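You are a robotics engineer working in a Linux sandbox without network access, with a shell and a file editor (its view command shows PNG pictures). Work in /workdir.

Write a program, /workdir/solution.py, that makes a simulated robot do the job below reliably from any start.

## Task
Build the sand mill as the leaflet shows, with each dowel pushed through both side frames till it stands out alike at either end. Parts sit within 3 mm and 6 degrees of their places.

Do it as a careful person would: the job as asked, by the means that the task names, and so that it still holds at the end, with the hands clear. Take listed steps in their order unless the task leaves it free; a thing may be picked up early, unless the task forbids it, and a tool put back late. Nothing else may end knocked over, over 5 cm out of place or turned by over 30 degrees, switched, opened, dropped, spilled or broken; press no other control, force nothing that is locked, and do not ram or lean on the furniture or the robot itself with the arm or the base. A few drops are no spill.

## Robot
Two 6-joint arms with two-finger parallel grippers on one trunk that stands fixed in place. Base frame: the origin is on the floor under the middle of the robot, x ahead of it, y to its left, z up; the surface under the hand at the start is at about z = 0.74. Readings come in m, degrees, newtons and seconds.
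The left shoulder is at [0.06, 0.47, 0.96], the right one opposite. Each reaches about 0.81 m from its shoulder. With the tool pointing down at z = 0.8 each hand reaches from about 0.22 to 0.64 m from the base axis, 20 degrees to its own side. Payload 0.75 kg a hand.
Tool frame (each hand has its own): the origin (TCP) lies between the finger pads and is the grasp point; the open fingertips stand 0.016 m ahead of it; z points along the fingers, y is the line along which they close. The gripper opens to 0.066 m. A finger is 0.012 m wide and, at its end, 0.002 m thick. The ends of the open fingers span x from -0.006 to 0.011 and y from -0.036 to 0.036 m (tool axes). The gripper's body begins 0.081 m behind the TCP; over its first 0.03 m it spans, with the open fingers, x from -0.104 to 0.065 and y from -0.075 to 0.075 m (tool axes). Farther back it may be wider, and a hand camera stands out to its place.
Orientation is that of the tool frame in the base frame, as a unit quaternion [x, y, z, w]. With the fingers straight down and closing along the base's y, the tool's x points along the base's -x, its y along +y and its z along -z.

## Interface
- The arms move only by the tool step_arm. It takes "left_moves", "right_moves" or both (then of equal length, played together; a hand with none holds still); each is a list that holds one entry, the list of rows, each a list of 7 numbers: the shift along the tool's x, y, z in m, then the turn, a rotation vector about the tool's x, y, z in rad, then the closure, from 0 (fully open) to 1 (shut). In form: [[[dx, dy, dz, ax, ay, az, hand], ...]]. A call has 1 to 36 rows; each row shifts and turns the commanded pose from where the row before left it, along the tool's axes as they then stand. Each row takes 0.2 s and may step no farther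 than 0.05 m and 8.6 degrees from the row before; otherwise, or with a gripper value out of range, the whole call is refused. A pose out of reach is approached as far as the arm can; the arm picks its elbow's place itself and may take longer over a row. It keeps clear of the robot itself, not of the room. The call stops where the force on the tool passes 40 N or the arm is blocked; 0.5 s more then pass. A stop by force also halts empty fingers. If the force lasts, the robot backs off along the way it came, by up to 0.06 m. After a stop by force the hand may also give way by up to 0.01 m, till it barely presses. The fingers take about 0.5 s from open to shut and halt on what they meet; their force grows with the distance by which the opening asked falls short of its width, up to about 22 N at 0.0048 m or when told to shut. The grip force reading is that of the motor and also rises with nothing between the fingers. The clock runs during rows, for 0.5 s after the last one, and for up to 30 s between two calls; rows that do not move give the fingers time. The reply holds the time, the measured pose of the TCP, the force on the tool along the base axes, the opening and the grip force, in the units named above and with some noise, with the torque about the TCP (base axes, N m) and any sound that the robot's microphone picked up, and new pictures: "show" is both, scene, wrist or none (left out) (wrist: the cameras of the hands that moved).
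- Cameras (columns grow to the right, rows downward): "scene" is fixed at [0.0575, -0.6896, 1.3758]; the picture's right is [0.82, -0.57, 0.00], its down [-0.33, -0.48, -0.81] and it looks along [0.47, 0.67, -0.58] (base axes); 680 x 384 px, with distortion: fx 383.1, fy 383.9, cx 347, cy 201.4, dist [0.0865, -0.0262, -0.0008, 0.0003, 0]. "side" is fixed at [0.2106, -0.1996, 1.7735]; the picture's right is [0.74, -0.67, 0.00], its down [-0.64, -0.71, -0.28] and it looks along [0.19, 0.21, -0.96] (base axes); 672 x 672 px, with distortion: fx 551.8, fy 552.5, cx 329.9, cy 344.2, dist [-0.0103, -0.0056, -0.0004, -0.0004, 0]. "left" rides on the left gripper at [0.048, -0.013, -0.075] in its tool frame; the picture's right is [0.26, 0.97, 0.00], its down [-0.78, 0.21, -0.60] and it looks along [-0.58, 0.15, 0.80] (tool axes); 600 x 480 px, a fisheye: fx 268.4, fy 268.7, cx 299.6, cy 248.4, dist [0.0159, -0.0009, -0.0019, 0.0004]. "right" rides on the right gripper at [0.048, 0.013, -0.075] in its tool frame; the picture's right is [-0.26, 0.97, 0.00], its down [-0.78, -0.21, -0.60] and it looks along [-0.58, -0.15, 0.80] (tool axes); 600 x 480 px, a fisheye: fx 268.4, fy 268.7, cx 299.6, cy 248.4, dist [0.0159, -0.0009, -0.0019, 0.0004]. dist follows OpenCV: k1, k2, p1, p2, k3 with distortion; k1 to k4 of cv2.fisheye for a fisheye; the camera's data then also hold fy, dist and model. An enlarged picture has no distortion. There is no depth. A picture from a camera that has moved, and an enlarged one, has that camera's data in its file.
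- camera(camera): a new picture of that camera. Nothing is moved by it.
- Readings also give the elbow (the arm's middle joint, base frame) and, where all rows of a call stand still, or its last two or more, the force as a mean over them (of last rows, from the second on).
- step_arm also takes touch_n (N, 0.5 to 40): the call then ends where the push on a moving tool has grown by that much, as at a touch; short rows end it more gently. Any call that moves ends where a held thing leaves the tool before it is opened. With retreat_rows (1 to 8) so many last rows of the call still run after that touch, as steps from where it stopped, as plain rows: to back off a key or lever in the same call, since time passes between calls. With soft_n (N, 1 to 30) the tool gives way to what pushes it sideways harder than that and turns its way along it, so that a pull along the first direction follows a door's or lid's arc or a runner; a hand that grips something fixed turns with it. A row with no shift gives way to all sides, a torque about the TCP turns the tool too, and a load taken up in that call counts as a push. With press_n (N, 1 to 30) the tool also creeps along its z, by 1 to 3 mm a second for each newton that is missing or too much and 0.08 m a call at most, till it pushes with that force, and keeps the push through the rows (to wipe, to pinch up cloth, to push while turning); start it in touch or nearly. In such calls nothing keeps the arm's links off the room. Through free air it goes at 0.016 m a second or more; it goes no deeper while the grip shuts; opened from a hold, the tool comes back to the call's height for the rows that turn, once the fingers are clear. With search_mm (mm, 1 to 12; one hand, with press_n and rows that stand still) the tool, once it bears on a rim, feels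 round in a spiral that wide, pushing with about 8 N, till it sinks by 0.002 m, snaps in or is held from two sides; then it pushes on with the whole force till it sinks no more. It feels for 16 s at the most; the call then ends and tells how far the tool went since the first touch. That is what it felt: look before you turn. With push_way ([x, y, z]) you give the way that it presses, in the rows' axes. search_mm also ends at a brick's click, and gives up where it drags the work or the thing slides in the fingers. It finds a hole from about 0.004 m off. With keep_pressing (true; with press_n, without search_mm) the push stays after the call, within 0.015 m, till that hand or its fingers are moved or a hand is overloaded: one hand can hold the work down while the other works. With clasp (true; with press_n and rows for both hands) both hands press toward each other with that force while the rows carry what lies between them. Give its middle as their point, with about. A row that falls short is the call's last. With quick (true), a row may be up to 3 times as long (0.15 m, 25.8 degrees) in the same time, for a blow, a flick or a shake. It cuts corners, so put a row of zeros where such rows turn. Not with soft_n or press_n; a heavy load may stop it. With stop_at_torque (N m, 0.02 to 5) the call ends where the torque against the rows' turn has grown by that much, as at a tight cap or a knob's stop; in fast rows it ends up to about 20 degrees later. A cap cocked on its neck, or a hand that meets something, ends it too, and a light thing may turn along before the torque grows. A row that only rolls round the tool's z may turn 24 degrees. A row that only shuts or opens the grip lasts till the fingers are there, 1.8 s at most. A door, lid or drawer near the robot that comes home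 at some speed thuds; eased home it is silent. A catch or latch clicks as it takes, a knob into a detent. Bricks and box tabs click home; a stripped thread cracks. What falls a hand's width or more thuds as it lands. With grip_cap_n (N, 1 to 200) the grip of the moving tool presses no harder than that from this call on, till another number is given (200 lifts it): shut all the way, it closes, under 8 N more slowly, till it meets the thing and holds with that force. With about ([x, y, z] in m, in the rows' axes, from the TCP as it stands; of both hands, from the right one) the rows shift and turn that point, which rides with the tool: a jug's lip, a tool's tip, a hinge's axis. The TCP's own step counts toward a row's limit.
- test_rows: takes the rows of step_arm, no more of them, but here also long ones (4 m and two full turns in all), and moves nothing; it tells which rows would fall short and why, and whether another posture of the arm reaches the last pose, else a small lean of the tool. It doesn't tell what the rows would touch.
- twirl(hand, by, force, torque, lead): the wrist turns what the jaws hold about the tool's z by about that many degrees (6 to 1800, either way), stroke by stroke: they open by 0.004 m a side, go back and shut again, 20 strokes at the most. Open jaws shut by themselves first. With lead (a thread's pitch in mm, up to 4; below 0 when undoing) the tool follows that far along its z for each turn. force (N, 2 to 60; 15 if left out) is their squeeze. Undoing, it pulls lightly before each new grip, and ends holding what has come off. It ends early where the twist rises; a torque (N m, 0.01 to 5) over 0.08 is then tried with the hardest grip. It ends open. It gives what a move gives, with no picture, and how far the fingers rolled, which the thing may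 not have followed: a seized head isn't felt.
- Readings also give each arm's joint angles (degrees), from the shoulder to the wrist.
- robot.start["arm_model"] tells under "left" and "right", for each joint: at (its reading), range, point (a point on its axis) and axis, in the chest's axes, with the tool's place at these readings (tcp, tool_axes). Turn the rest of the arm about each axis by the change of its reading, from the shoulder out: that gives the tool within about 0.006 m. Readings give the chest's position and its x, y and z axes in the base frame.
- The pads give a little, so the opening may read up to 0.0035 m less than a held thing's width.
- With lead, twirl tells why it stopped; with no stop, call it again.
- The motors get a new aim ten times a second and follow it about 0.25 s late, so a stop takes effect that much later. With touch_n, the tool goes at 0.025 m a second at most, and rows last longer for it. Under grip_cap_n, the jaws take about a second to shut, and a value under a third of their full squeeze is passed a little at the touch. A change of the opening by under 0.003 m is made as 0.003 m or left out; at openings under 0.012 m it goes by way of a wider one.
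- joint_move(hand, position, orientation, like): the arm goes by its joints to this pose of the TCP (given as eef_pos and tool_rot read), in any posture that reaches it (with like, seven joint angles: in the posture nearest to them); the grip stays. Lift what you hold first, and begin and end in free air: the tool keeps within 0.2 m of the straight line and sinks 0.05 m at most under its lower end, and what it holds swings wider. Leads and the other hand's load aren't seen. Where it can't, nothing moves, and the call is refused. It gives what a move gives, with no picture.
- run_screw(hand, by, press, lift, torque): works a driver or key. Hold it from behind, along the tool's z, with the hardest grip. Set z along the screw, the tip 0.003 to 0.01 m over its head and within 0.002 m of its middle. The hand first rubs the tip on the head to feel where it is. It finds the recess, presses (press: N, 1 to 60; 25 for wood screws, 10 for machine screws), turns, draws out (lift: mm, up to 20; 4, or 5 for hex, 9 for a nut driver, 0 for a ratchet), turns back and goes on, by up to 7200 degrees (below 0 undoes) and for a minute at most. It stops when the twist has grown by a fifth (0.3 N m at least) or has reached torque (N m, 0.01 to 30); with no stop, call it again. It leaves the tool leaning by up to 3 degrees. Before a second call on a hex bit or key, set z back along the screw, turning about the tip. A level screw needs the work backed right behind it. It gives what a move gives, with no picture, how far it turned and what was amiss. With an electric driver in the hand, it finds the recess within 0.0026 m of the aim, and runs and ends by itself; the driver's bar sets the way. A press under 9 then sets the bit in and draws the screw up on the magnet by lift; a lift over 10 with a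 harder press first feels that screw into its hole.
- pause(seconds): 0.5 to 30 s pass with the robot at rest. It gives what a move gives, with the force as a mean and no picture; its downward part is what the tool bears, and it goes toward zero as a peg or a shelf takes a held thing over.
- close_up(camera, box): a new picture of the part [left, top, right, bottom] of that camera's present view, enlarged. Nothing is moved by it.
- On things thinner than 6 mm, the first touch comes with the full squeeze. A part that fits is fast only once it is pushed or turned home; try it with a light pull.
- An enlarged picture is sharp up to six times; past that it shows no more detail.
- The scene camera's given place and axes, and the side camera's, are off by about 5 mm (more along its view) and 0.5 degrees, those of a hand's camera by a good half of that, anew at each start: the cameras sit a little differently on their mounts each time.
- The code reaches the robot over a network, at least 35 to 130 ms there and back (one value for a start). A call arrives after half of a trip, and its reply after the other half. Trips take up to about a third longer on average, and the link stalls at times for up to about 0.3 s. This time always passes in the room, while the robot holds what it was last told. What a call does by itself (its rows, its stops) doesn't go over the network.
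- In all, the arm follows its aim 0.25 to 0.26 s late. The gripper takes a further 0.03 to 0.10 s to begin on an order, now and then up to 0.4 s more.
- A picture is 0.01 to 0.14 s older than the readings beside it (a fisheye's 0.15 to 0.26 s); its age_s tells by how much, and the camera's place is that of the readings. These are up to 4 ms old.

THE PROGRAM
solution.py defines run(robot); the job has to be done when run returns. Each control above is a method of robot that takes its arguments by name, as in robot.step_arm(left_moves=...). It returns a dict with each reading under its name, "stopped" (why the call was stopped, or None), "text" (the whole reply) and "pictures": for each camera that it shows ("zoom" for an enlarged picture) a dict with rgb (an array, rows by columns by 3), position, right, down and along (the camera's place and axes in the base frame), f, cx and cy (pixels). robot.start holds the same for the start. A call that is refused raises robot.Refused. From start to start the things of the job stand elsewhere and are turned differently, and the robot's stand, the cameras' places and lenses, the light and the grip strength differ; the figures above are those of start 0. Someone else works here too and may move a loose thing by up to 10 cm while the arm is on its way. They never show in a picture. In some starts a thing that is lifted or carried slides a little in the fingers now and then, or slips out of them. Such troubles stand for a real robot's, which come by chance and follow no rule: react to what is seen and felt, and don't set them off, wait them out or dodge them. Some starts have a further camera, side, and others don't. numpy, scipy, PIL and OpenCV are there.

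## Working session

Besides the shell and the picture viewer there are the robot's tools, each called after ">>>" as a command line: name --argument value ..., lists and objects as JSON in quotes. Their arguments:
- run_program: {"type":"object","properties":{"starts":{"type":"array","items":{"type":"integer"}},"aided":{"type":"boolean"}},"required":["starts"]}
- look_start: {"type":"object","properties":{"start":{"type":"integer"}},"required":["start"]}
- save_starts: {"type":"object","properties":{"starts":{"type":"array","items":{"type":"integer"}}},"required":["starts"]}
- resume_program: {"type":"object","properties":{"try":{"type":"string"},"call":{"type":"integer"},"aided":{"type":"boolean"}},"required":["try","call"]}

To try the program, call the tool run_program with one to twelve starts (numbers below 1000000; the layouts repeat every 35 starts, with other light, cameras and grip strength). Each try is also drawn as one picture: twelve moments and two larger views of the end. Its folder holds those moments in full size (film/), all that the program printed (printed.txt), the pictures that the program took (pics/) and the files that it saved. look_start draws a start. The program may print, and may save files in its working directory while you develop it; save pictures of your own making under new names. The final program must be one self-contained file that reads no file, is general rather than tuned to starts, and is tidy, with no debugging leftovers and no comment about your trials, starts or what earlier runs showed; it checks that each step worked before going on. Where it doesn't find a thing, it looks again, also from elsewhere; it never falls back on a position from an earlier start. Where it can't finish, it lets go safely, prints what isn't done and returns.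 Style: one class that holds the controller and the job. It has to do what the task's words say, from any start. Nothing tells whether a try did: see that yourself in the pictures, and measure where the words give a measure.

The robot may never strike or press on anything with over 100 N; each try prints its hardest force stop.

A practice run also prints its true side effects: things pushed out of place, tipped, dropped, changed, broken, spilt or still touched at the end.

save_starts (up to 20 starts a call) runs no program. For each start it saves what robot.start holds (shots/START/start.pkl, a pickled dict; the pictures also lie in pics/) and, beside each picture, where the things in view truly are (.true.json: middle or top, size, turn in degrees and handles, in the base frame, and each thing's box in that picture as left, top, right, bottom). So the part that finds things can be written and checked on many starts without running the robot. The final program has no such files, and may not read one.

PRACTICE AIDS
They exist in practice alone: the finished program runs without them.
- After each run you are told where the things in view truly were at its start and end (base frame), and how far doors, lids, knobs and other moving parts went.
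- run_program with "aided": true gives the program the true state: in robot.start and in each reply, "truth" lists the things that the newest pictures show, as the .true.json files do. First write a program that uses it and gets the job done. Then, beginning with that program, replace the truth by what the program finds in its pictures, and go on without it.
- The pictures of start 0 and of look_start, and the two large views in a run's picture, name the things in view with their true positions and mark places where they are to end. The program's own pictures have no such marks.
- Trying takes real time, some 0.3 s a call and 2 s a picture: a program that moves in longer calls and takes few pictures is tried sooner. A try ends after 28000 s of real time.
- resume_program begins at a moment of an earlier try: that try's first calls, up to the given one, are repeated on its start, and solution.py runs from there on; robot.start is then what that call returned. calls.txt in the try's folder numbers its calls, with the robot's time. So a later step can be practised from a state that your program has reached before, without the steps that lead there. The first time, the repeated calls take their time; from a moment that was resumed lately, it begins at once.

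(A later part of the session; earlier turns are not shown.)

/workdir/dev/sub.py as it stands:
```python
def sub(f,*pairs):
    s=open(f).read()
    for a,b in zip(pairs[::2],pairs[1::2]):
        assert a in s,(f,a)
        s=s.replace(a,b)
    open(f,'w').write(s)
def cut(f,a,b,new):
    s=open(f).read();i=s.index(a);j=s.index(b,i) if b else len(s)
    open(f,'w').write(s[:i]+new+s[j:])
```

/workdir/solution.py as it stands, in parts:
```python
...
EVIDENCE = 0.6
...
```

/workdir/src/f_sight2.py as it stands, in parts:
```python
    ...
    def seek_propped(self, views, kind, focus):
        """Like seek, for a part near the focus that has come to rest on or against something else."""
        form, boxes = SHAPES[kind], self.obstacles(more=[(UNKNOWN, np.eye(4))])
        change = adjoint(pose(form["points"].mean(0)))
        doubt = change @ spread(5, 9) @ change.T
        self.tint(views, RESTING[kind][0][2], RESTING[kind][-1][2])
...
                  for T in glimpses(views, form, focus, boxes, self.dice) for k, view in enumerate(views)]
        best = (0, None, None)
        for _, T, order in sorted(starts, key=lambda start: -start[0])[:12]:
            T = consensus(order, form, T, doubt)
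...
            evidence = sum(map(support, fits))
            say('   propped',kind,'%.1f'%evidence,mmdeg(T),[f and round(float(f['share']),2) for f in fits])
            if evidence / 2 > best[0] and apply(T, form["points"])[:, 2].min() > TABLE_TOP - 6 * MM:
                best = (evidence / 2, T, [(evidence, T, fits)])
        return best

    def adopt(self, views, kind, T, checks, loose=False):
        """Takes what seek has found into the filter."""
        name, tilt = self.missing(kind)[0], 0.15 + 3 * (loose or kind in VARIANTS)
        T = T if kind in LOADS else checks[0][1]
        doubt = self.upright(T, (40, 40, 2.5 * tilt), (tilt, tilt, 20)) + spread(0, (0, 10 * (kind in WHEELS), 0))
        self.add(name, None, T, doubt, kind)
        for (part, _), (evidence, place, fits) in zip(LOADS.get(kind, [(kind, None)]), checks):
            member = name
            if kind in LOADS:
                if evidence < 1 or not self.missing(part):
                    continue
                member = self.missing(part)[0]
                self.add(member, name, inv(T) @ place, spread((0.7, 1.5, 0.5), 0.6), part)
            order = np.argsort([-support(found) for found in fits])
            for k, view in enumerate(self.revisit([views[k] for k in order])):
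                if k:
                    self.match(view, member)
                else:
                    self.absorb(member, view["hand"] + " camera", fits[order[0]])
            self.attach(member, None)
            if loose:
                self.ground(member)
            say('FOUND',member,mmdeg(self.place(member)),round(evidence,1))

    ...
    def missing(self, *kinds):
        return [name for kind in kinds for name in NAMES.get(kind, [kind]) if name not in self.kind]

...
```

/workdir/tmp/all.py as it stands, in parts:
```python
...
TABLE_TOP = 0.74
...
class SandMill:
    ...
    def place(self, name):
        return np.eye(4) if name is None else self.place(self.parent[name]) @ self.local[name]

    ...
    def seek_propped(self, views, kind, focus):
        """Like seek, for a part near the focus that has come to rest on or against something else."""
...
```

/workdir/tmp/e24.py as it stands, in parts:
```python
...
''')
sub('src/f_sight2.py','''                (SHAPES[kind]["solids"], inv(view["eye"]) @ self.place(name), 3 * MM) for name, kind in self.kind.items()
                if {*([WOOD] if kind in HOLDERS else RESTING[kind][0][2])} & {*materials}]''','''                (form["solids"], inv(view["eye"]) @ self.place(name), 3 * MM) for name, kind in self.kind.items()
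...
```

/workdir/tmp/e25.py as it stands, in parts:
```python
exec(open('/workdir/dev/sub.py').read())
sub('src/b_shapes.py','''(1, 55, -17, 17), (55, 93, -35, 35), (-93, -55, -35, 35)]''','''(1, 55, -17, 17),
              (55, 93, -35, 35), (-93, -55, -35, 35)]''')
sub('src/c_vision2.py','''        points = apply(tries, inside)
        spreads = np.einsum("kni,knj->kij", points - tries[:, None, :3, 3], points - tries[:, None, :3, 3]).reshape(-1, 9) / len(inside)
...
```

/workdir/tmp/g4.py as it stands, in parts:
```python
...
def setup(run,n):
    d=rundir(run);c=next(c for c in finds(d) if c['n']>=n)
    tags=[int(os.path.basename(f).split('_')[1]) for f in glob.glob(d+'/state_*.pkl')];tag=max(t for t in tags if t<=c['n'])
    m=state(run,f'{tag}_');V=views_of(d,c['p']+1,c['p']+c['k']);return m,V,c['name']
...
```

View /workdir/tmp/a.png

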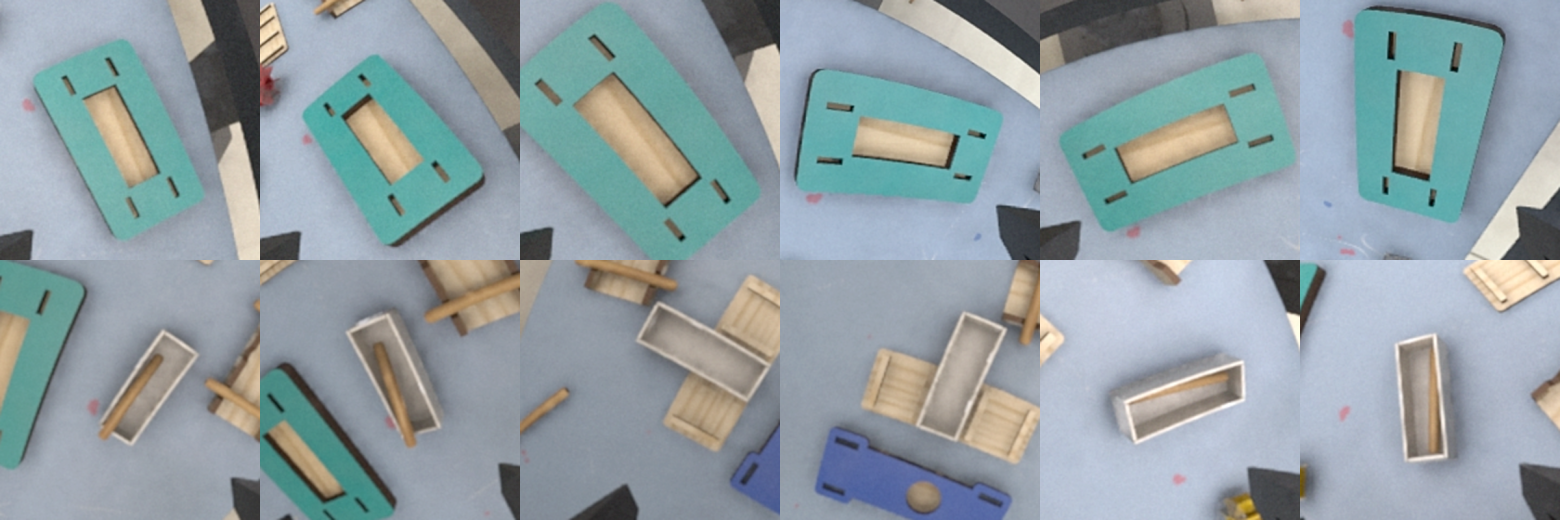

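```bash
cd /workdir && for f in runs/07[45]_start*/log.txt; do awk -v f=$f '/propped/{e=$5+0; if(!n||e>b){b=e;l=$0};n=1;next} n{print substr(f,6,13), l, "->", substr($0,1,60); n=0}' $f; done | cut -c1-250
```

```text
074_start1023 [541 913s]    propped dowel -8.8 [ 425.7 -118.9  752.7  -49.4  -45.   -89.8] [0.22, 0.13, 0.15, None, 0.09, None] -> [541 913s] survey_anew dowel
074_start1023 [595 1039s]    propped dowel 1.5 [ 323.3 -254.3  759.2   63.1   55.1  143.1] [0.71, 0.66, 0.59, 0.52, 0.36, 0.32] -> [595 1039s] survey_anew dowel
074_start1024 [530 879s]    propped red 5.5 [ 420.9 -195.3  760.3  -79.8  -47.1   49.6] [0.71, 0.65, 0.64, 0.51] -> [530 879s]   m543 p206 r red: True  sh 0.65/0.58 n 133 sur 4
074_start1025 [223 461s]    propped frame 44.3 [326.2 -62.7 771.5  74.1  57.1  47.6] [0.85, 0.86, 0.88, 0.9, 0.8, 0.85] -> [223 461s]   m203 p74 r frame 1: True  sh 0.88/0.72 n 389 su
074_start1025 [483 922s]    propped yellow 5.0 [ 348.5 -403.6  764.5  -69.8   58.3  -69.3] [0.74, 0.72, 0.69, None] -> [483 922s]   m347 p167 r yellow: True  sh 0.68/0.66 n 73 sur
074_start1026 [156 302s]    propped frame 48.3 [386.1 325.1 778.  -42.   67.4 -60.1] [0.94, 0.93, 0.92, 0.91, 0.88, 0.92] -> [156 302s]   m176 p54 l frame 1: True  sh 0.92/0.82 n 371 su
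074_start1028 [1054 1747s]    propped dowel -18.8 [405.   29.4 753.4  44.7  57.5 -77.8] [0.14, None, 0.1, 0.13, 0.13, 0.03] -> [1054 1747s] survey_anew dowel
074_start1028 [1124 1908s]    propped dowel -15.6 [350.1  31.8 750.1 121.  114.2 -11.7] [0.12, 0.1, 0.14, None, 0.15, 0.01] -> [1124 1908s] survey_anew dowel
074_start1028 [1207 2088s]    propped dowel -4.2 [331.2 367.7 769.1 -11.9  20.4 -21.2] [0.37, 0.39, 0.46, 0.52, 0.33, 0.54] -> [1207 2088s] survey_anew dowel
074_start1028 [1261 2203s]    propped dowel -3.0 [334.4 387.3 762.3  57.    1.4 147.5] [0.46, 0.45, 0.44, 0.48, 0.35, 0.53] -> [1261 2203s] survey_anew dowel
074_start1028 [1315 2319s]    propped dowel -1.8 [316.8 360.  748.4  -8.6  -8.9 -17.7] [0.46, 0.56, 0.44, 0.39, 0.42, 0.58] -> [1315 2319s] survey_anew dowel
074_start1028 [1368 2428s]    propped dowel -1.0 [317.4 361.7 743.5   7.1  65.6 -21.1] [0.48, 0.5, 0.48, 0.74, 0.37, 0.4] -> [1368 2428s] survey_anew dowel
074_start1029 [345 544s]    propped dowel -5.8 [ 358.3 -244.2  752.6  -81.    16.1  -26.9] [0.83, 0.35, 0.21, 0.06, 0.81, 0.04] -> [345 544s] survey_anew dowel
075_start1030 [134 316s]    propped dowel 2.4 [300.8 105.2 744.1   2.8 -17.7   7.6] [None, None, None, 0.67, None, 0.78] -> [134 316s]   m130 p40 r dowel 2: None
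075_start1030 [151 365s]    propped dowel 6.5 [298.8 101.6 749.4  -6.5 132.7  12.8] [0.68, 0.53, 0.65, 0.61, 0.57, 0.64] -> [151 365s]   m135 p45 l dowel 2: True WIDE sh 0.61/0.54 n 11
075_start1030 [188 447s]    propped dowel 4.7 [ 299.7  105.7  747.    87.8   10.7 -151.1] [0.55, 0.51, 0.57, 0.49, 0.74, 0.71] -> [188 447s]   m157 p62 r dowel 2: True  sh 0.75/0.70 n 54 sur
075_start1030 [212 517s]    propped dowel 5.7 [297.3 104.2 752.   -6.8 121.2   7.7] [0.55, 0.65, 0.57, 0.59, 0.63, 0.66] -> [212 517s]   m176 p73 r dowel 2: True  sh 0.68/0.56 n 62 sur
075_start1030 [260 652s]    propped dowel 4.6 [298.6  79.  751.5  15.1 -26.6   5.6] [0.6, 0.58, 0.57, 0.76, 0.58, 0.43] -> [260 652s]   m214 p90 l dowel 2: True  sh 0.58/0.35 n 70 sur
075_start1030 [298 742s]    propped dowel 5.3 [298.4  95.1 751.2   4.4  49.9   9.1] [0.66, 0.61, 0.52, 0.7, 0.59, 0.51] -> [298 742s]   m236 p104 l dowel 2: True  sh 0.60/0.48 n 95 su
075_start1030 [337 834s]    propped dowel 1.5 [305.   95.2 755.4  -7.4  15.9   6.2] [0.63, 0.45, 0.57, 0.55, 0.46, 0.48] -> [337 834s] survey_anew dowel
075_start1030 [413 1026s]    propped dowel 5.9 [ 302.1   94.1  747.9   31.9    6.6 -169.6] [0.57, 0.64, 0.48, 0.69, 0.58, 0.7] -> [413 1026s]   m335 p156 r dowel 2: True  sh 0.73/0.69 n 45 s
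075_start1033 [170 366s]    propped dowel -1.7 [497.4 -19.8 812.6  71.    4.9  73.7] [0.02, 0.52, None, 0.74, None, None] -> [170 366s] survey_anew dowel
075_start1033 [227 497s]    propped yellow -8.0 [ 423.  -259.2  943.    11.3   -8.4 -153.8] [None, 0.06, None, None, 0.11] -> [227 497s] survey_anew yellow
```

```bash
cd /workdir && grep -H "glimpses" runs/07[45]_start*/log.txt | sed 's/runs.//; s/.log.txt//' | cut -c1-110; export OMP_NUM_THREADS=1 OPENBLAS_NUM_THREADS=1; cat > tmp/g10.py <<'E'
exec(open('/workdir/tmp/g4.py').read().split('if __name__==\'__main__\':\n    m,V')[0])
m,V,name=setup('073:1018',662);focus=np.r_[m.place(name)[:2,3],TABLE_TOP];m.kind.pop(name);print(m.seek_propped(V,'deck',focus)[0])
E
python3 tmp/g10.py | cut -c1-150
```

```text
074_start1023:[541 913s]    glimpses [0.27 0.27 0.25 0.26 0.25 0.27 0.26 0.26]
074_start1023:[595 1039s]    glimpses [0.34 0.31 0.33 0.35 0.34 0.33 0.34 0.35]
074_start1024:[530 879s]    glimpses [0.28 0.27 0.27 0.29 0.29 0.26 0.26 0.26]
074_start1025:[223 461s]    glimpses [0.54 0.37 0.37 0.41 0.48 0.47 0.27 0.37]
074_start1025:[483 922s]    glimpses [0.12 0.12 0.11 0.1  0.11 0.11 0.1  0.11]
074_start1026:[156 302s]    glimpses [0.3  0.28 0.29 0.28 0.29 0.24 0.23 0.25]
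074_start1028:[1054 1747s]    glimpses [0.31 0.29 0.29 0.28 0.29 0.29 0.29 0.28]
074_start1028:[1124 1908s]    glimpses [0.3  0.28 0.28 0.32 0.29 0.31 0.27 0.27]
074_start1028:[1207 2088s]    glimpses [0.6 0.6 0.6 0.6 0.6 0.6 0.6 0.6]
074_start1028:[1261 2203s]    glimpses [0.6  0.6  0.57 0.6  0.6  0.57 0.6  0.58]
074_start1028:[1315 2319s]    glimpses [0.6 0.6 0.6 0.6 0.6 0.6 0.6 0.6]
074_start1028:[1368 2428s]    glimpses [0.6 0.6 0.6 0.6 0.6 0.6 0.6 0.6]
074_start1029:[345 544s]    glimpses [0.2  0.2  0.19 0.18 0.16 0.18 0.18 0.15]
075_start1030:[134 316s]    glimpses [0.05 0.06 0.02 0.02 0.03 0.05 0.03 0.01]
075_start1030:[151 365s]    glimpses [0.12 0.14 0.14 0.14 0.09 0.14 0.13 0.14]
075_start1030:[188 447s]    glimpses [0.11 0.09 0.12 0.12 0.12 0.02 0.01 0.11]
075_start1030:[212 517s]    glimpses [0.15 0.12 0.12 0.14 0.11 0.11 0.12 0.13]
075_start1030:[260 652s]    glimpses [0.12 0.13 0.07 0.13 0.13 0.12 0.13 0.12]
075_start1030:[298 742s]    glimpses [0.13 0.14 0.09 0.14 0.14 0.14 0.1  0.12]
075_start1030:[337 834s]    glimpses [0.17 0.16 0.16 0.15 0.15 0.14 0.13 0.1 ]
075_start1030:[413 1026s]    glimpses [0.07 0.15 0.12 0.1  0.1  0.1  0.06 0.11]
075_start1033:[170 366s]    glimpses [0.07 0.06 0.06 0.06 0.06 0.06 0.07 0.06]
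075_start1033:[227 497s]    glimpses [ 0.  0.  0.  0.  0.  0. -0.  0.]
   glimpses [0.2  0.15 0.16 0.11 0.13 0.18 0.19 0.13]
   propped deck 3.1 [ 393.12 -122.41  786.21    1.91 -118.01  119.6 ] [0.41, 0.82, 0.74, 0.64, 0.24, 0.72]
   propped deck 4.5 [ 393.36 -122.06  786.34   89.66    1.22  -12.55] [0.45, 0.8, 0.77, 0.66, 0.27, 0.72]
   propped deck -10.8 [ 393.64 -126.51  784.56  -80.8    38.55   26.3 ] [0.12, 0.76, 0.73, 0.06, 0.07, 0.07]
   propped deck 4.4 [ 392.72 -121.88  786.78   89.33    1.33  -12.97] [0.45, 0.78, 0.78, 0.65, 0.27, 0.74]
   propped deck 3.7 [ 391.72 -121.34  787.51   89.5     1.42  -13.45] [0.44, 0.72, 0.78, 0.69, 0.27, 0.73]
   propped deck 9.6 [ 392.05 -127.11  785.07   78.36    0.65  -12.03] [0.72, 0.62, 0.61, 0.67, 0.44, 0.94]
   propped deck 2.1 [ 388.6  -120.08  789.27   89.58    1.36  -12.95] [0.44, 0.64, 0.75, 0.66, 0.26, 0.72]
   propped deck 9.6 [ 392.06 -127.11  785.07   78.36    0.66  -12.04] [0.72, 0.62, 0.61, 0.67, 0.44, 0.94]
   propped deck 9.6 [ 392.06 -127.1   785.07   78.38    0.65  -12.03] [0.72, 0.62, 0.61, 0.67, 0.44, 0.95]
   propped deck 9.6 [ 392.05 -127.11  785.07   78.38    0.66  -12.04] [0.72, 0.62, 0.61, 0.67, 0.44, 0.95]
   propped deck 3.4 [ 392.97 -122.06  786.63    1.95 -118.17  119.09] [0.41, 0.78, 0.79, 0.66, 0.24, 0.72]
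   propped deck 9.6 [ 392.04 -127.11  785.07   78.39    0.66  -12.04] [0.72, 0.62, 0.61, 0.67, 0.44, 0.95]
4.817305518633601
```

```bash
cd /workdir && cat > tmp/e26.py <<'E'
exec(open('/workdir/dev/sub.py').read())
sub('src/f_sight2.py','''            evidence = sum(map(support, fits))
''','''            evidence = sum(map(support, fits)) / 3
''','''if evidence / 2 > best[0] and''','''if evidence > best[0] and''','''best = (evidence / 2, T, [(evidence, T, fits)])''','''best = (evidence, T, [(evidence, T, fits)])''',
'''if evidence < 1 or not self.missing(part):''','''if evidence < (3 if loose else 1) or not self.missing(part):''')
E
python3 tmp/e26.py; cat dev/final.py; python3 dev/final.py; wc -l solution.py; diff tmp/final_v1.py solution.py
```

```text
"""final.py: builds the tidy, self-contained solution.py from src/*.py"""
import glob,re,ast,sys
s=''.join(open(f).read() for f in sorted(glob.glob('/workdir/src/*.py')))
lines=[l for l in s.split('\n') if not re.match(r'\s*(say\(|status\(self\)|fed\()',l)]
s='\n'.join(lines).replace('self.last_fit = ','').replace('            before = self.offset(name, goal(), way)[0]\n','')
out=sys.argv[1] if len(sys.argv)>1 else '/workdir/solution.py'
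tree=ast.parse(s)
# unused or undefined names
import builtins
top={n.name for n in tree.body if isinstance(n,(ast.FunctionDef,ast.ClassDef))}
for n in tree.body:
    if isinstance(n,ast.Assign): top|={x.id for t in n.targets for x in ast.walk(t) if isinstance(x,ast.Name)}
    if isinstance(n,(ast.Import,ast.ImportFrom)): top|={(a.asname or a.name) for a in n.names}
loads=[x.id for x in ast.walk(tree) if isinstance(x,ast.Name) and isinstance(x.ctx,ast.Load)]
print('unused top:',sorted(top-set(loads)))
attrs=[x.attr for x in ast.walk(tree) if isinstance(x,ast.Attribute) and isinstance(x.ctx,ast.Load)]
for c in tree.body:
    fs=[c] if isinstance(c,ast.FunctionDef) else [f for f in c.body if isinstance(f,ast.FunctionDef)] if isinstance(c,ast.ClassDef) else []
    for f in fs:
        if isinstance(c,ast.ClassDef) and f.name not in attrs and f.name!='__init__': print('unused method',f.name)
        st={x.id for x in ast.walk(f) if isinstance(x,ast.Name) and isinstance(x.ctx,ast.Store)}|{a.arg for x in ast.walk(f) if isinstance(x,ast.arguments) for a in x.args+([x.vararg] if x.vararg else [])}|{x.name for x in ast.walk(f) if isinstance(x,(ast.FunctionDef,ast.ExceptHandler)) and x is not f and x.name}
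        ld={x.id for x in ast.walk(f) if isinstance(x,ast.Name) and isinstance(x.ctx,ast.Load)}
        if st-ld-{'_','self'}: print('unused in',f.name,st-ld-{'_','self'})
        if ld-st-top-set(dir(builtins)): print('UNDEFINED in',f.name,ld-st-top-set(dir(builtins)))
stores={x.attr for x in ast.walk(tree) if isinstance(x,ast.Attribute) and isinstance(x.ctx,ast.Store)}
print('unused attrs:',stores-set(attrs))
open(out,'w').write(s)
print(len(s.splitlines()),'lines, longest',max(map(len,s.splitlines())),'over 130:',sum(len(l)>130 for l in s.splitlines()))
unused top: ['run']
UNDEFINED in turned {'sides'}
UNDEFINED in look {'at', 'close'}
unused attrs: set()
2946 lines, longest 130 over 130: 0
2946 solution.py
243c243,244
<     pieces = [(-55, 55, 17, 27), (-55, 55, -27, -17), (-55, -29, -17, 17), (1, 55, -17, 17), (55, 93, -35, 35), (-93, -55, -35, 35)]
---
>     pieces = [(-55, 55, 17, 27), (-55, 55, -27, -17), (-55, -29, -17, 17), (1, 55, -17, 17),
>               (55, 93, -35, 35), (-93, -55, -35, 35)]
618c619
<     "dowel": lying(WOODS, (15, 0, 90), (5, 0, 90))}
---
>     "dowel": lying([BEECH], (15, 0, 90), (5, 0, 90), (22, 0, 90))}
622a624,627
> HOLDERS = (*LOADS, "cradle")
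> # The shapes in which each thing shows a colour that is searched for. In some lights the rest's rails look like dowels.
> LOOKS = {kind: [(SHAPES[kind], [WOOD] if kind in HOLDERS else ways[0][2])] for kind, ways in RESTING.items()}
> LOOKS["rest"].append((shape([], [block(-88, 88, y, y + 2, 0, 12) for y in (-28, 26)]), [BEECH]))
628a634
> VIEW_ERROR = spread(0.8, 0.5)
635a642,659
> def new_fit(view, form, T, doubt, beside=()):
>     """Fits a shape near a pose in the room, beside these shapes; None if it slides onto a known part of its kind."""
>     back = inv(view["eye"])
>     found = fit(view, form, back @ T, doubt, view["screens"] + [(other["solids"], back @ at, 0.3 * MM) for other, at in beside])
>     twins = [(solids, at, 5 * MM) for solids, at, _ in view["screens"] if solids is form["solids"]]
>     return None if found and hidden(2 * unit(apply(found["pose"], form["points"])), twins).mean() > 0.8 else found
> 
> 
> def consensus(views, form, T, doubt):
>     """The pose of a shape after fitting it in view after view, each leaving less doubt for the next."""
>     for view in views * 2:
>         found = new_fit(view, form, T, doubt + VIEW_ERROR)
>         if support(found) > 0:
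>             matrix = np.linalg.solve(np.eye(6) + found["matrix"] @ VIEW_ERROR, found["matrix"])
>             T, doubt = view["eye"] @ found["pose"], np.linalg.inv(np.linalg.inv(doubt) + matrix)
>     return T
> 
> 
700a725,741
> def coloured_rays(views, dice):
>     """The eyes and ways of many rays, drawn from the pixels that have the colour that is searched for."""
>     ways = [rays(view, np.argwhere(view["colour"] > 0.2)[:, ::-1]) @ view["eye"][:3, :3].T for view in views]
>     eyes = np.repeat([view["eye"][:3, 3] for view in views], list(map(len, ways)), 0)
>     some = dice.integers(max(len(eyes), 1), size=50000 * bool(len(eyes)))
>     return eyes[some], np.vstack(ways)[some]
> 
> 
> def distinct(places, merits, apart, count):
>     """The best few of these places that lie so far apart."""
>     kept = []
>     for k in np.argsort(-merits):
>         if len(kept) < count and all(norm(places[k] - places[kept]) > apart):
>             kept.append(k)
>     return kept
> 
> 
717,721c758,759
<     ways = [rays(view, np.argwhere(view["colour"] > 0.2)[:, ::-1]) @ view["eye"][:3, :3].T for view in views]
<     eyes = np.repeat([view["eye"][:3, 3] for view in views], list(map(len, ways)), 0)
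<     some = dice.integers(max(len(eyes), 1), size=50000 * bool(len(eyes)))
<     eyes, ways, points = eyes[some], np.vstack(ways)[some], inside[dice.integers(len(inside), size=len(some))]
<     turns = dice.uniform(-turn, turn, len(some)) * DEG
---
>     eyes, ways = coloured_rays(views, dice)
>     points, turns = inside[dice.integers(len(inside), size=len(eyes))], dice.uniform(-turn, turn, len(eyes)) * DEG
727,735c765
< 
<     def distinct(tries, merits, apart, count):
<         kept = []
<         for k in np.argsort(-merits):
<             if len(kept) < count and all(norm((tries[k] - tries[kept]) * [1, 1, radius]) > apart * radius):
<                 kept.append(k)
<         return kept
< 
<     best = tries[distinct(tries, merit(tries, 4), 0.7, 12)]
---
>     best = tries[distinct(tries / [radius, radius, 1], merit(tries, 4), 0.7, 12)]
742c772,801
<     return [(merits[k], poses(best[k])) for k in distinct(best, merits, 0.3, 8) if merits[k] > max(0.08, merits.max() / 2)]
---
>     kept = distinct(best / [radius, radius, 1], merits, 0.3, 8)
>     return [(merits[k], poses(best[k])) for k in kept if merits[k] > max(0.08, merits.max() / 2)]
> 
> 
> def glimpses(views, form, focus, boxes, dice):
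>     """Poses near the focus, at any height and tilt, in which a shape covers its colour from all sides and lies in no box."""
>     inside = np.float32(probes([(form, np.eye(4))], dice)[0])
>     centre, radius = pose(inside.mean(0)), norm(inside - inside.mean(0)).mean()
>     inside = apply(inv(centre), inside)
> 
>     def merit(points):
>         points = np.float32(points)
>         colour = sum(look_up(view, view["colour"], apply(np.float32(inv(view["eye"])), points), 0) for view in views)
>         return colour.mean(-1) / len(views) - (box_gaps(points[..., ::2, :], boxes) < -MM).mean(-1)
> 
>     eyes, ways = coloured_rays(views, dice)
>     spots = at_height(eyes, ways, 0.2 * dice.random(len(eyes)) ** 1.5)
>     spots = spots[norm((spots - focus)[:, :2]) < 0.2]
>     if len(spots) < 10:
>         return []
>     spots = spots[np.argsort(-merit(spots[:, None]))[:1 + len(spots) // 10]]
>     tries = pose(dice.choice(spots, 12000), Rotation.random(12000, dice).as_matrix()) @ pose(-dice.choice(inside, 12000))
>     for count, scatter in ((40, 0.3), (40, 0.2), (30, 0.2), (30, 0.12), (20, 0.12), (20, 0.07), (20, 0.04), (20, 0.03)):
>         merits = merit(apply(tries, inside[::2 + 2 * (len(tries) > 5000)]))
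>         extents = tries[:, :3, :3] @ np.cov(inside.T / radius) @ tries[:, :3, :3].swapaxes(1, 2)
>         best = tries[distinct(np.c_[tries[:, :3, 3] / radius, extents.reshape(-1, 9)], merits, 0.3, count)]
>         steps = dice.normal(0, scatter, (len(best), 100, 6)) * np.repeat([radius / 2, 1], 3)
>         steps[:, 0] = 0
>         tries = (best[:, None] @ exp(steps.reshape(-1, 6)).reshape(-1, 100, 4, 4)).reshape(-1, 4, 4)
>     return (best[:8, None] @ np.array([np.eye(4), *(about(axis, 180) for axis in range(3))]) @ inv(centre)).reshape(-1, 4, 4)
1262c1321
<         """Leaves a hand commanded to that pose on the base, so that it resists a push instead of settling where it is pushed to."""
---
>         """Leaves a hand commanded to that pose on the base, so that it resists a push instead of yielding to it."""
1450,1452c1509,1510
<             back, tilt, far = inv(view["eye"]), view["tilt"] + 2 * loose, 15 if kind == "leaflet" else 3
<             screens = view["screens"] + [(form["solids"], back @ place, 0.3 * MM) for form, place in beside]
<             return fit(view, SHAPES[kind], back @ T, self.upright(T, np.add((far, far, 2), 2 * tilt), (tilt, tilt, 5)), screens)
---
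>             tilt, far = view["tilt"] + 2 * loose, 15 if kind == "leaflet" else 3
>             return new_fit(view, SHAPES[kind], T, self.upright(T, np.add((far, far, 2), 2 * tilt), (tilt, tilt, 5)), beside)
1457a1516,1531
>     def tint(self, views, *groups):
>         """Notes in each view how much each pixel speaks for a new thing of one of these groups of materials,
>         and for bare table. Known things of that colour tell nothing, and all but the low holders may hide it."""
>         def colour(materials):
>             alike = self.screens(view["hand"], view["eye"], but=self.kind) + [
>                 (form["solids"], inv(view["eye"]) @ self.place(name), 3 * MM) for name, kind in self.kind.items()
>                 for form, shown in LOOKS[kind] if {*shown} & {*materials}]
>             suited = suits(view, materials) - 0.4
>             return np.where(covered(view, alike) | off_table(view, self.table), 0, np.where(hiding, suited.clip(0), suited))
> 
>         for view in self.revisit(views):
>             view["screens"] = self.screens(view["hand"], view["eye"])
>             hiding = covered(view, self.screens(view["hand"], view["eye"], but=HOLDERS))
>             view["colour"] = np.max([*map(colour, groups)], 0)
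>             view["table"] = np.where(covered(view, view["screens"]), 0, 0.4 * (suits(view, [TABLE]) - 0.6))
> 
1463,1470c1537
<             for view in self.revisit(views):
<                 view["screens"] = self.screens(view["hand"], view["eye"])
<                 alike = [(SHAPES[other]["solids"], inv(view["eye"]) @ self.place(name), 3 * MM)
<                          for name, other in self.kind.items() if {*RESTING[other][0][2]} & {*materials}]
<                 colour, taken = suits(view, materials) - 0.4, covered(view, view["screens"])
<                 view["colour"] = np.where(covered(view, alike) | off_table(view, self.table), 0,
<                                           np.where(taken, colour.clip(0), colour))
<                 view["table"] = np.where(taken, 0, 0.4 * (suits(view, [TABLE]) - 0.6))
---
>             self.tint(views, materials)
1480a1548,1564
>     def seek_propped(self, views, kind, focus):
>         """Like seek, for a part near the focus that has come to rest on or against something else."""
>         form, boxes = SHAPES[kind], self.obstacles(more=[(UNKNOWN, np.eye(4))])
>         change = adjoint(pose(form["points"].mean(0)))
>         doubt = change @ spread(5, 9) @ change.T
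>         self.tint(views, RESTING[kind][0][2], RESTING[kind][-1][2])
>         starts = [(support(new_fit(view, form, T, doubt)), T, views[k:] + views[:k])
>                   for T in glimpses(views, form, focus, boxes, self.dice) for k, view in enumerate(views)]
>         best = (0, None, None)
>         for _, T, order in sorted(starts, key=lambda start: -start[0])[:12]:
>             T = consensus(order, form, T, doubt)
>             fits = [new_fit(view, form, T, VIEW_ERROR) for view in views]
>             evidence = sum(map(support, fits)) / 3
>             if evidence > best[0] and apply(T, form["points"])[:, 2].min() > TABLE_TOP - 6 * MM:
>                 best = (evidence, T, [(evidence, T, fits)])
>         return best
> 
1490c1574
<                 if evidence < 1 or not self.missing(part):
---
>                 if evidence < (3 if loose else 1) or not self.missing(part):
1562a1647
>         evidence = 0
1564,1572c1649,1657
<             if not self.watch(hand, focus, []):
<                 continue
<             views.append(self.snap(hand))
<             evidence, *found = self.seek(views, kind, True) if len(views) % 2 == 0 else (0,)
<             if evidence > 2 * EVIDENCE:
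<                 self.fitted.pop(name, None)
<                 self.kind.pop(name, None)
<                 self.adopt(views, kind, *found, True)
<                 break
---
>             if evidence < 2 * EVIDENCE and self.watch(hand, focus, []):
>                 views.append(self.snap(hand))
>                 evidence, *found = self.seek(views, kind, True) if len(views) % 2 == 0 else (0,)
>         if evidence < 2 * EVIDENCE and len(views) > 2:
>             evidence, *found = self.seek_propped(views, kind, focus)
>         if evidence >= 2 * EVIDENCE:
>             self.fitted.pop(name, None)
>             self.kind.pop(name, None)
>             self.adopt(views, kind, *found, True)
1994c2079
<         x, y, turns = np.meshgrid(np.arange(240, 640, 25), np.arange(-500, 501, 25), np.arange(0, 2 * turn + 1, 30)[:-1 if turn else 1])
---
>         x, y, turns = np.meshgrid(np.arange(240, 640, 25), np.arange(-500, 501, 25), np.arange(0, max(2 * turn, 1), 30))
2007c2092,2093
<             costs[some] += self.efforts(taker, tools[some], HOLDS[kind]["width"][0], 0, self.obstacles(but=[name]), LIFT * Z).min(1)
---
>             boxes = self.obstacles(but=[name])
>             costs[some] += self.efforts(taker, tools[some], HOLDS[kind]["width"][0], 0, boxes, LIFT * Z).min(1)
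2289c2375
<         middles = sorted((inv(goal) @ self.place(name) @ shift(z=(inv(self.place(name)) @ goal)[2, 3] / MM))[1, 3] for name in self.frames)
---
>         middles = sorted((inv(goal) @ T @ shift(z=(inv(T) @ goal)[2, 3] / MM))[1, 3] for T in map(self.place, self.frames))
```

```bash
cd /workdir && cat > tmp/e27.py <<'E'
exec(open('/workdir/dev/sub.py').read())
sub('src/f_sight2.py','''if evidence < 2 * EVIDENCE and len(views) > 2:''','''if evidence < 2 * EVIDENCE and len(views) > 2 and name not in self.fitted:''')
sub('src/c_vision2.py','''searched for. In some lights the rest's rails look like dowels.''','''searched for. The rest's rails are coloured much like dowels.''')
E
python3 tmp/e27.py; python3 dev/final.py && cp solution.py tmp/final_v2.py && md5sum solution.py && cp -r src src_bak_0550 && export OMP_NUM_THREADS=1 OPENBLAS_NUM_THREADS=1 && timeout 400 python3 dev/dry.py 3 2>&1 | tail -5; md5sum solution.py
```

```text
unused top: ['run']
UNDEFINED in turned {'sides'}
UNDEFINED in look {'at', 'close'}
unused attrs: set()
2946 lines, longest 130 over 130: 0
cfb7d176886849db506fe5bb0aa8adf6  solution.py
3 ok r [363 -75  -1] t915 laden729 risk835 cpu36 aside:yellow frame 1#8 >do186 e72/103 >do106 e81/113 >do135 e77/91 >do96 e64/120
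cfb7d176886849db506fe5bb0aa8adf6  solution.py
```

>>> run_program --starts '[1034,1035,1036,1037,1038,1039,1040,1041]'

```text
start 1034: the program ran to its end; ended at 1421 s after 1015 calls; force stops 0; side effects: none; picture: runs/076_start1034/film.png
truly, at the start (base frame, m): mill base middle [0.376, -0.041, 0.749], turned -129.0 degrees; catch tray middle [0.306, 0.166, 0.753], turned 172.0 degrees; side frame middle [0.527, 0.292, 0.836], turned -95.0 degrees; side frame middle [0.473, 0.297, 0.836], turned -95.0 degrees; paddle wheel middle [0.398, -0.397, 0.768], turned 14.0 degrees; paddle wheel middle [0.586, -0.111, 0.768], turned -5.0 degrees; dowel middle [0.288, -0.238, 0.755], turned -89.0 degrees; dowel middle [0.288, -0.282, 0.755], turned -89.0 degrees; dowel middle [0.289, -0.326, 0.755], turned -89.0 degrees; dowel middle [0.289, -0.37, 0.755], turned -89.0 degrees; top deck middle [0.547, -0.258, 0.755], turned -97.0 degrees; sand hopper middle [0.335, 0.25, 0.762], turned 45.0 degrees; sand sieve middle [0.233, 0.295, 0.75], turned -72.0 degrees; dowel rest middle [0.289, -0.303, 0.748], turned -89.0 degrees; wheel cradle middle [0.405, -0.27, 0.745], turned -90.0 degrees; frame rack middle [0.5, 0.294, 0.749], turned -95.0 degrees
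truly, at the end (base frame, m): mill base middle [0.325, -0.054, 0.749], turned 165.0 degrees; catch tray middle [0.325, -0.055, 0.759], turned -15.0 degrees; side frame middle [0.318, -0.079, 0.836], turned -15.0 degrees; side frame middle [0.331, -0.03, 0.836], turned -15.0 degrees; paddle wheel middle [0.348, -0.062, 0.811], turned -15.0 degrees; paddle wheel middle [0.299, -0.049, 0.851], turned 165.0 degrees; dowel middle [0.348, -0.06, 0.812], turned -15.0 degrees; dowel middle [0.3, -0.047, 0.852], turned -15.0 degrees; dowel middle [0.396, -0.073, 0.909], turned -16.0 degrees; dowel middle [0.254, -0.035, 0.909], turned -15.0 degrees; top deck middle [0.325, -0.055, 0.901], turned -15.0 degrees; sand hopper middle [0.312, -0.051, 0.912], turned 90.0 degrees; sand sieve middle [0.311, -0.052, 0.937], turned 2.0 degrees
Setback: the tray didn't go in
The sand mill is built.

start 1035: the program ran to its end; ended at 1906 s after 1214 calls; force stops 0; side effects: none; picture: runs/076_start1035/film.png
truly, at the start (base frame, m): mill base middle [0.479, -0.077, 0.749], turned -12.0 degrees; catch tray middle [0.608, 0.103, 0.753], turned 106.0 degrees; side frame middle [0.524, 0.225, 0.836], turned -90.0 degrees; side frame middle [0.47, 0.225, 0.836], turned -90.0 degrees; paddle wheel middle [0.265, -0.163, 0.768], turned 66.0 degrees; paddle wheel middle [0.397, -0.208, 0.768], turned -55.0 degrees; dowel middle [0.269, -0.286, 0.755], turned -86.0 degrees; dowel middle [0.272, -0.33, 0.755], turned -86.0 degrees; dowel middle [0.275, -0.373, 0.755], turned -86.0 degrees; dowel middle [0.279, -0.417, 0.755], turned -86.0 degrees; top deck middle [0.537, -0.357, 0.755], turned -85.0 degrees; sand hopper middle [0.388, 0.383, 0.762],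 turned -47.0 degrees; sand sieve middle [0.244, -0.013, 0.75], turned -116.0 degrees; wheel cradle middle [0.405, -0.322, 0.745], turned -90.0 degrees; deck rest middle [0.537, -0.357, 0.746], turned -85.0 degrees; dowel rest middle [0.274, -0.351, 0.748], turned -86.0 degrees
truly, at the end (base frame, m): mill base middle [0.417, -0.083, 0.749], turned -13.0 degrees; catch tray middle [0.418, -0.083, 0.759], turned 167.0 degrees; side frame middle [0.412, -0.108, 0.836], turned -13.0 degrees; side frame middle [0.423, -0.059, 0.836], turned -13.0 degrees; paddle wheel middle [0.441, -0.09, 0.811], turned -14.0 degrees; paddle wheel middle [0.392, -0.078, 0.851], turned 167.0 degrees; dowel middle [0.441, -0.088, 0.812], turned -14.0 degrees; dowel middle [0.392, -0.077, 0.852], turned 167.0 degrees; dowel middle [0.489, -0.101, 0.909], turned 167.0 degrees; dowel middle [0.345, -0.067, 0.909], turned -14.0 degrees; top deck middle [0.417, -0.083, 0.901], turned -13.0 degrees; sand hopper middle [0.403, -0.079, 0.912], turned 15.0 degrees; sand sieve middle [0.403, -0.079, 0.937], turned -57.0 degrees; dowel rest middle [0.273, -0.352, 0.748], turned -86.0 degrees
Setback: the arm stopped in row 9 (right hand): the held thing left the tool; the commanded pose is now the measured one
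Setback: the arm stopped in row 9 (right hand): the held thing left the tool; the commanded pose is now the measured one
Setback: the arm stopped in row 7 (left hand): the held thing left the tool; the commanded pose is now the measured one
The sand mill is built.

start 1036: the program ran to its end; ended at 1012 s after 599 calls; force stops 0; side effects: none; picture: runs/076_start1036/film.png
truly, at the start (base frame, m): mill base middle [0.398, 0.152, 0.749], turned 84.0 degrees; catch tray middle [0.366, -0.048, 0.753], turned -54.0 degrees; side frame middle [0.586, 0.254, 0.836], turned -85.0 degrees; side frame middle [0.532, 0.249, 0.836], turned -85.0 degrees; paddle wheel middle [0.417, -0.461, 0.768], turned 22.0 degrees; paddle wheel middle [0.483, -0.069, 0.768], turned 114.0 degrees; dowel middle [0.322, -0.208, 0.755], turned -77.0 degrees; dowel middle [0.332, -0.251, 0.755], turned -77.0 degrees; dowel middle [0.342, -0.294, 0.755], turned -77.0 degrees; dowel middle [0.351, -0.337, 0.755], turned -77.0 degrees; top deck middle [0.559, -0.298, 0.755], turned -98.0 degrees; sand hopper middle [0.368, 0.381, 0.762], turned -175.0 degrees; sand sieve middle [0.578, -0.068, 0.75], turned 57.0 degrees; dowel rest middle [0.337, -0.272, 0.748], turned -77.0 degrees; frame rack middle [0.559, 0.251, 0.749], turned -85.0 degrees; wheel cradle middle [0.455, -0.32, 0.745], turned -90.0 degrees
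truly, at the end (base frame, m): mill base middle [0.36, 0.108, 0.749], turned -1.0 degrees; catch tray middle [0.361, 0.108, 0.759], turned 179.0 degrees; side frame middle [0.36, 0.083, 0.836], turned 179.0 degrees; side frame middle [0.36, 0.133, 0.836], turned 179.0 degrees; paddle wheel middle [0.336, 0.11, 0.811], turned 180.0 degrees; paddle wheel middle [0.376, 0.326, 0.763], turned 33.0 degrees; dowel middle [0.336, 0.108, 0.812], turned 179.0 degrees; dowel middle [0.425, -0.029, 0.745], turned -90.0 degrees; dowel middle [0.341, -0.294, 0.755], turned -77.0 degrees; dowel middle [0.351, -0.337, 0.755], turned -77.0 degrees; top deck middle [0.559, -0.298, 0.755], turned -98.0 degrees; sand hopper middle [0.368, 0.379, 0.764], turned -175.0 degrees; sand sieve middle [0.578, -0.068, 0.75], turned 57.0 degrees
Setback: the yellow isn't where it was
Setback: the yellow didn't stay where it was put
Setback: the left arm fell short
Setback: the arm stopped in row 25 (left hand): the held thing left the tool; the commanded pose is now the measured one
Giving up: the red can't be found
Not done: fitting the deck, dowel 2, dowel 3, dowel 4, red, hopper, sieve

start 1037: the program ran to its end; ended at 1579 s after 1140 calls; force stops 0; side effects: none; picture: runs/076_start1037/film.png
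truly, at the start (base frame, m): mill base middle [0.506, -0.006, 0.749], turned -157.0 degrees; catch tray middle [0.353, 0.166, 0.753], turned -108.0 degrees; side frame middle [0.555, 0.293, 0.836], turned -117.0 degrees; side frame middle [0.507, 0.318, 0.836], turned -117.0 degrees; paddle wheel middle [0.633, -0.182, 0.768], turned 167.0 degrees; paddle wheel middle [0.411, -0.128, 0.769], turned 85.0 degrees; dowel middle [0.268, -0.233, 0.755], turned -92.0 degrees; dowel middle [0.266, -0.277, 0.755], turned -92.0 degrees; dowel middle [0.265, -0.321, 0.755], turned -92.0 degrees; dowel middle [0.264, -0.365, 0.755], turned -92.0 degrees; top deck middle [0.53, -0.249, 0.755], turned -91.0 degrees; sand hopper middle [0.286, -0.077, 0.762], turned -26.0 degrees; sand sieve middle [0.29, 0.39, 0.75], turned -64.0 degrees; wheel cradle middle [0.403, -0.244, 0.745], turned -82.0 degrees; dowel rest middle [0.266, -0.298, 0.748], turned -92.0 degrees; deck rest middle [0.53, -0.249, 0.746], turned -91.0 degrees
truly, at the end (base frame, m): mill base middle [0.331, -0.033, 0.749], turned 177.0 degrees; catch tray middle [0.331, -0.033, 0.759], turned 177.0 degrees; side frame middle [0.329, -0.058, 0.836], turned 177.0 degrees; side frame middle [0.332, -0.008, 0.836], turned 177.0 degrees; paddle wheel middle [0.307, -0.031, 0.811], turned 177.0 degrees; paddle wheel middle [0.356, -0.036, 0.851], turned 176.0 degrees; dowel middle [0.307, -0.03, 0.812], turned -3.0 degrees; dowel middle [0.356, -0.034, 0.852], turned 177.0 degrees; dowel middle [0.256, -0.03, 0.909], turned -4.0 degrees; dowel middle [0.404, -0.037, 0.909], turned -3.0 degrees; top deck middle [0.33, -0.033, 0.901], turned 176.0 degrees; sand hopper middle [0.344, -0.034, 0.912], turned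 35.0 degrees; sand sieve middle [0.344, -0.034, 0.937], turned 8.0 degrees
Setback: a small move leads out of reach
The sand mill is built.

start 1038: the program ran to its end; ended at 1603 s after 1113 calls; force stops 0; side effects: none; picture: runs/076_start1038/film.png
truly, at the start (base frame, m): mill base middle [0.469, -0.035, 0.749], turned -96.0 degrees; catch tray middle [0.621, 0.108, 0.753], turned 51.0 degrees; side frame middle [0.495, 0.238, 0.836], turned -86.0 degrees; side frame middle [0.441, 0.234, 0.836], turned -86.0 degrees; paddle wheel middle [0.608, -0.04, 0.768], turned -21.0 degrees; paddle wheel middle [0.585, -0.154, 0.768], turned 14.0 degrees; dowel middle [0.359, -0.212, 0.755], turned -104.0 degrees; dowel middle [0.348, -0.255, 0.755], turned -104.0 degrees; dowel middle [0.338, -0.298, 0.755], turned -104.0 degrees; dowel middle [0.327, -0.34, 0.755], turned -104.0 degrees; top deck middle [0.558, -0.368, 0.755], turned -86.0 degrees; sand hopper middle [0.345, 0.343, 0.762], turned 12.0 degrees; sand sieve middle [0.35, -0.114, 0.75], turned -11.0 degrees; dowel rest middle [0.343, -0.276, 0.748], turned -104.0 degrees; wheel cradle middle [0.455, -0.32, 0.745], turned -90.0 degrees; frame rack middle [0.468, 0.236, 0.749], turned -86.0 degrees
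truly, at the end (base frame, m): mill base middle [0.37, -0.07, 0.749], turned -14.0 degrees; catch tray middle [0.37, -0.071, 0.759], turned -14.0 degrees; side frame middle [0.363, -0.095, 0.836], turned -14.0 degrees; side frame middle [0.376, -0.046, 0.836], turned -14.0 degrees; paddle wheel middle [0.392, -0.078, 0.811], turned 166.0 degrees; paddle wheel middle [0.344, -0.066, 0.851], turned -14.0 degrees; dowel middle [0.393, -0.076, 0.812], turned 166.0 degrees; dowel middle [0.345, -0.064, 0.852], turned -14.0 degrees; dowel middle [0.441, -0.089, 0.909], turned -14.0 degrees; dowel middle [0.297, -0.054, 0.909], turned -14.0 degrees; top deck middle [0.369, -0.07, 0.901], turned -14.0 degrees; sand hopper middle [0.356, -0.066, 0.912], turned 25.0 degrees; sand sieve middle [0.355, -0.067, 0.937], turned 167.0 degrees
Setback: the sieve doesn't sit in its place
The sand mill is built.

start 1039: the program ran to its end; ended at 2172 s after 1381 calls; force stops 0; side effects: none; picture: runs/076_start1039/film.png
truly, at the start (base frame, m): mill base middle [0.424, 0.116, 0.749], turned 80.0 degrees; catch tray middle [0.3, 0.058, 0.753], turned -102.0 degrees; side frame middle [0.66, 0.351, 0.836], turned -80.0 degrees; side frame middle [0.607, 0.342, 0.836], turned -80.0 degrees; paddle wheel middle [0.453, -0.335, 0.768], turned -94.0 degrees; paddle wheel middle [0.445, -0.063, 0.768], turned 146.0 degrees; dowel middle [0.334, -0.131, 0.755], turned -86.0 degrees; dowel middle [0.337, -0.175, 0.755], turned -86.0 degrees; dowel middle [0.341, -0.219, 0.755], turned -86.0 degrees; dowel middle [0.344, -0.263, 0.755], turned -86.0 degrees; top deck middle [0.561, -0.188, 0.755], turned -93.0 degrees; sand hopper middle [0.567, 0.122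, 0.762], turned -107.0 degrees; sand sieve middle [0.308, 0.313, 0.75], turned -37.0 degrees; dowel rest middle [0.339, -0.197, 0.748], turned -86.0 degrees; wheel cradle middle [0.455, -0.17, 0.745], turned -90.0 degrees; frame rack middle [0.633, 0.346, 0.749], turned -80.0 degrees
truly, at the end (base frame, m): mill base middle [0.367, 0.091, 0.749], turned -3.0 degrees; catch tray middle [0.368, 0.091, 0.759], turned 176.0 degrees; side frame middle [0.366, 0.066, 0.836], turned -3.0 degrees; side frame middle [0.369, 0.116, 0.836], turned -3.0 degrees; paddle wheel middle [0.391, 0.091, 0.811], turned -3.0 degrees; paddle wheel middle [0.342, 0.095, 0.851], turned -3.0 degrees; dowel middle [0.391, 0.09, 0.812], turned 177.0 degrees; dowel middle [0.341, 0.092, 0.852], turned 177.0 degrees; dowel middle [0.441, 0.087, 0.909], turned -3.0 degrees; dowel middle [0.294, 0.096, 0.909], turned 177.0 degrees; top deck middle [0.367, 0.091, 0.901], turned -3.0 degrees; sand hopper middle [0.353, 0.092, 0.912], turned 137.0 degrees; sand sieve middle [0.353, 0.093, 0.937], turned 9.0 degrees
Setback: the arm stopped in row 9 (left hand): the held thing left the tool; the commanded pose is now the measured one
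Setback: the arm stopped in row 27 (left hand): the held thing left the tool; the commanded pose is now the measured one
Setback: the frames lean
The sand mill is built.

start 1040: the program ran to its end; ended at 1496 s after 1068 calls; force stops 0; side effects: none; picture: runs/076_start1040/film.png
truly, at the start (base frame, m): mill base middle [0.384, 0.073, 0.749], turned -91.0 degrees; catch tray middle [0.254, 0.306, 0.753], turned 84.0 degrees; side frame middle [0.552, 0.352, 0.836], turned -114.0 degrees; side frame middle [0.502, 0.374, 0.836], turned -114.0 degrees; paddle wheel middle [0.536, 0.035, 0.768], turned -172.0 degrees; paddle wheel middle [0.263, -0.037, 0.768], turned -41.0 degrees; dowel middle [0.3, -0.143, 0.755], turned -90.0 degrees; dowel middle [0.301, -0.187, 0.755], turned -90.0 degrees; dowel middle [0.301, -0.231, 0.755], turned -90.0 degrees; dowel middle [0.301, -0.275, 0.755], turned -90.0 degrees; top deck middle [0.563, -0.247, 0.755], turned -65.0 degrees; sand hopper middle [0.274, 0.197, 0.762], turned 4.0 degrees; sand sieve middle [0.379, 0.298, 0.75], turned 48.0 degrees; dowel rest middle [0.301, -0.208, 0.748], turned -90.0 degrees; wheel cradle middle [0.405, -0.22, 0.745], turned -90.0 degrees; frame rack middle [0.527, 0.363, 0.749], turned -114.0 degrees
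truly, at the end (base frame, m): mill base middle [0.377, 0.096, 0.749], turned -148.0 degrees; catch tray middle [0.377, 0.096, 0.759], turned -148.0 degrees; side frame middle [0.391, 0.075, 0.836], turned 32.0 degrees; side frame middle [0.364, 0.118, 0.836], turned 31.0 degrees; paddle wheel middle [0.397, 0.11, 0.811], turned 32.0 degrees; paddle wheel middle [0.355, 0.084, 0.851], turned -148.0 degrees; dowel middle [0.397, 0.11, 0.812], turned -148.0 degrees; dowel middle [0.355, 0.083, 0.852], turned -149.0 degrees; dowel middle [0.441, 0.135, 0.909], turned 32.0 degrees; dowel middle [0.314, 0.058, 0.909], turned -148.0 degrees; top deck middle [0.377, 0.096, 0.901], turned 32.0 degrees; sand hopper middle [0.365, 0.09, 0.912], turned 80.0 degrees; sand sieve middle [0.365, 0.09, 0.937], turned -46.0 degrees
Setback: the arm stopped in row 10 (left hand): the held thing left the tool; the commanded pose is now the measured one
The sand mill is built.

start 1041: the program ran to its end; ended at 1809 s after 1317 calls; force stops 0; side effects: none; picture: runs/076_start1041/film.png
truly, at the start (base frame, m): mill base middle [0.457, 0.046, 0.749], turned 99.0 degrees; catch tray middle [0.271, 0.216, 0.753], turned -100.0 degrees; side frame middle [0.428, 0.337, 0.836], turned -85.0 degrees; side frame middle [0.375, 0.332, 0.836], turned -85.0 degrees; paddle wheel middle [0.3, -0.049, 0.768], turned 137.0 degrees; paddle wheel middle [0.45, -0.139, 0.768], turned -83.0 degrees; dowel middle [0.23, -0.187, 0.755], turned -81.0 degrees; dowel middle [0.237, -0.23, 0.755], turned -81.0 degrees; dowel middle [0.244, -0.274, 0.755], turned -81.0 degrees; dowel middle [0.25, -0.317, 0.755], turned -81.0 degrees; top deck middle [0.449, -0.301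, 0.755], turned -95.0 degrees; sand hopper middle [0.209, 0.135, 0.762], turned 13.0 degrees; sand sieve middle [0.295, 0.076, 0.75], turned 9.0 degrees; frame rack middle [0.401, 0.335, 0.749], turned -85.0 degrees; dowel rest middle [0.24, -0.251, 0.748], turned -81.0 degrees; wheel cradle middle [0.355, -0.27, 0.745], turned -90.0 degrees
truly, at the end (base frame, m): mill base middle [0.281, -0.063, 0.749], turned -14.0 degrees; catch tray middle [0.281, -0.063, 0.759], turned 166.0 degrees; side frame middle [0.275, -0.087, 0.836], turned 166.0 degrees; side frame middle [0.287, -0.039, 0.836], turned 166.0 degrees; paddle wheel middle [0.257, -0.058, 0.811], turned -14.0 degrees; paddle wheel middle [0.306, -0.071, 0.851], turned -14.0 degrees; dowel middle [0.258, -0.056, 0.812], turned -14.0 degrees; dowel middle [0.306, -0.07, 0.852], turned -14.0 degrees; dowel middle [0.209, -0.045, 0.909], turned 165.0 degrees; dowel middle [0.353, -0.082, 0.909], turned 165.0 degrees; top deck middle [0.281, -0.063, 0.901], turned 166.0 degrees; sand hopper middle [0.295, -0.067, 0.912], turned 117.0 degrees; sand sieve middle [0.296, -0.067, 0.937], turned -77.0 degrees
The sand mill is built.
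```

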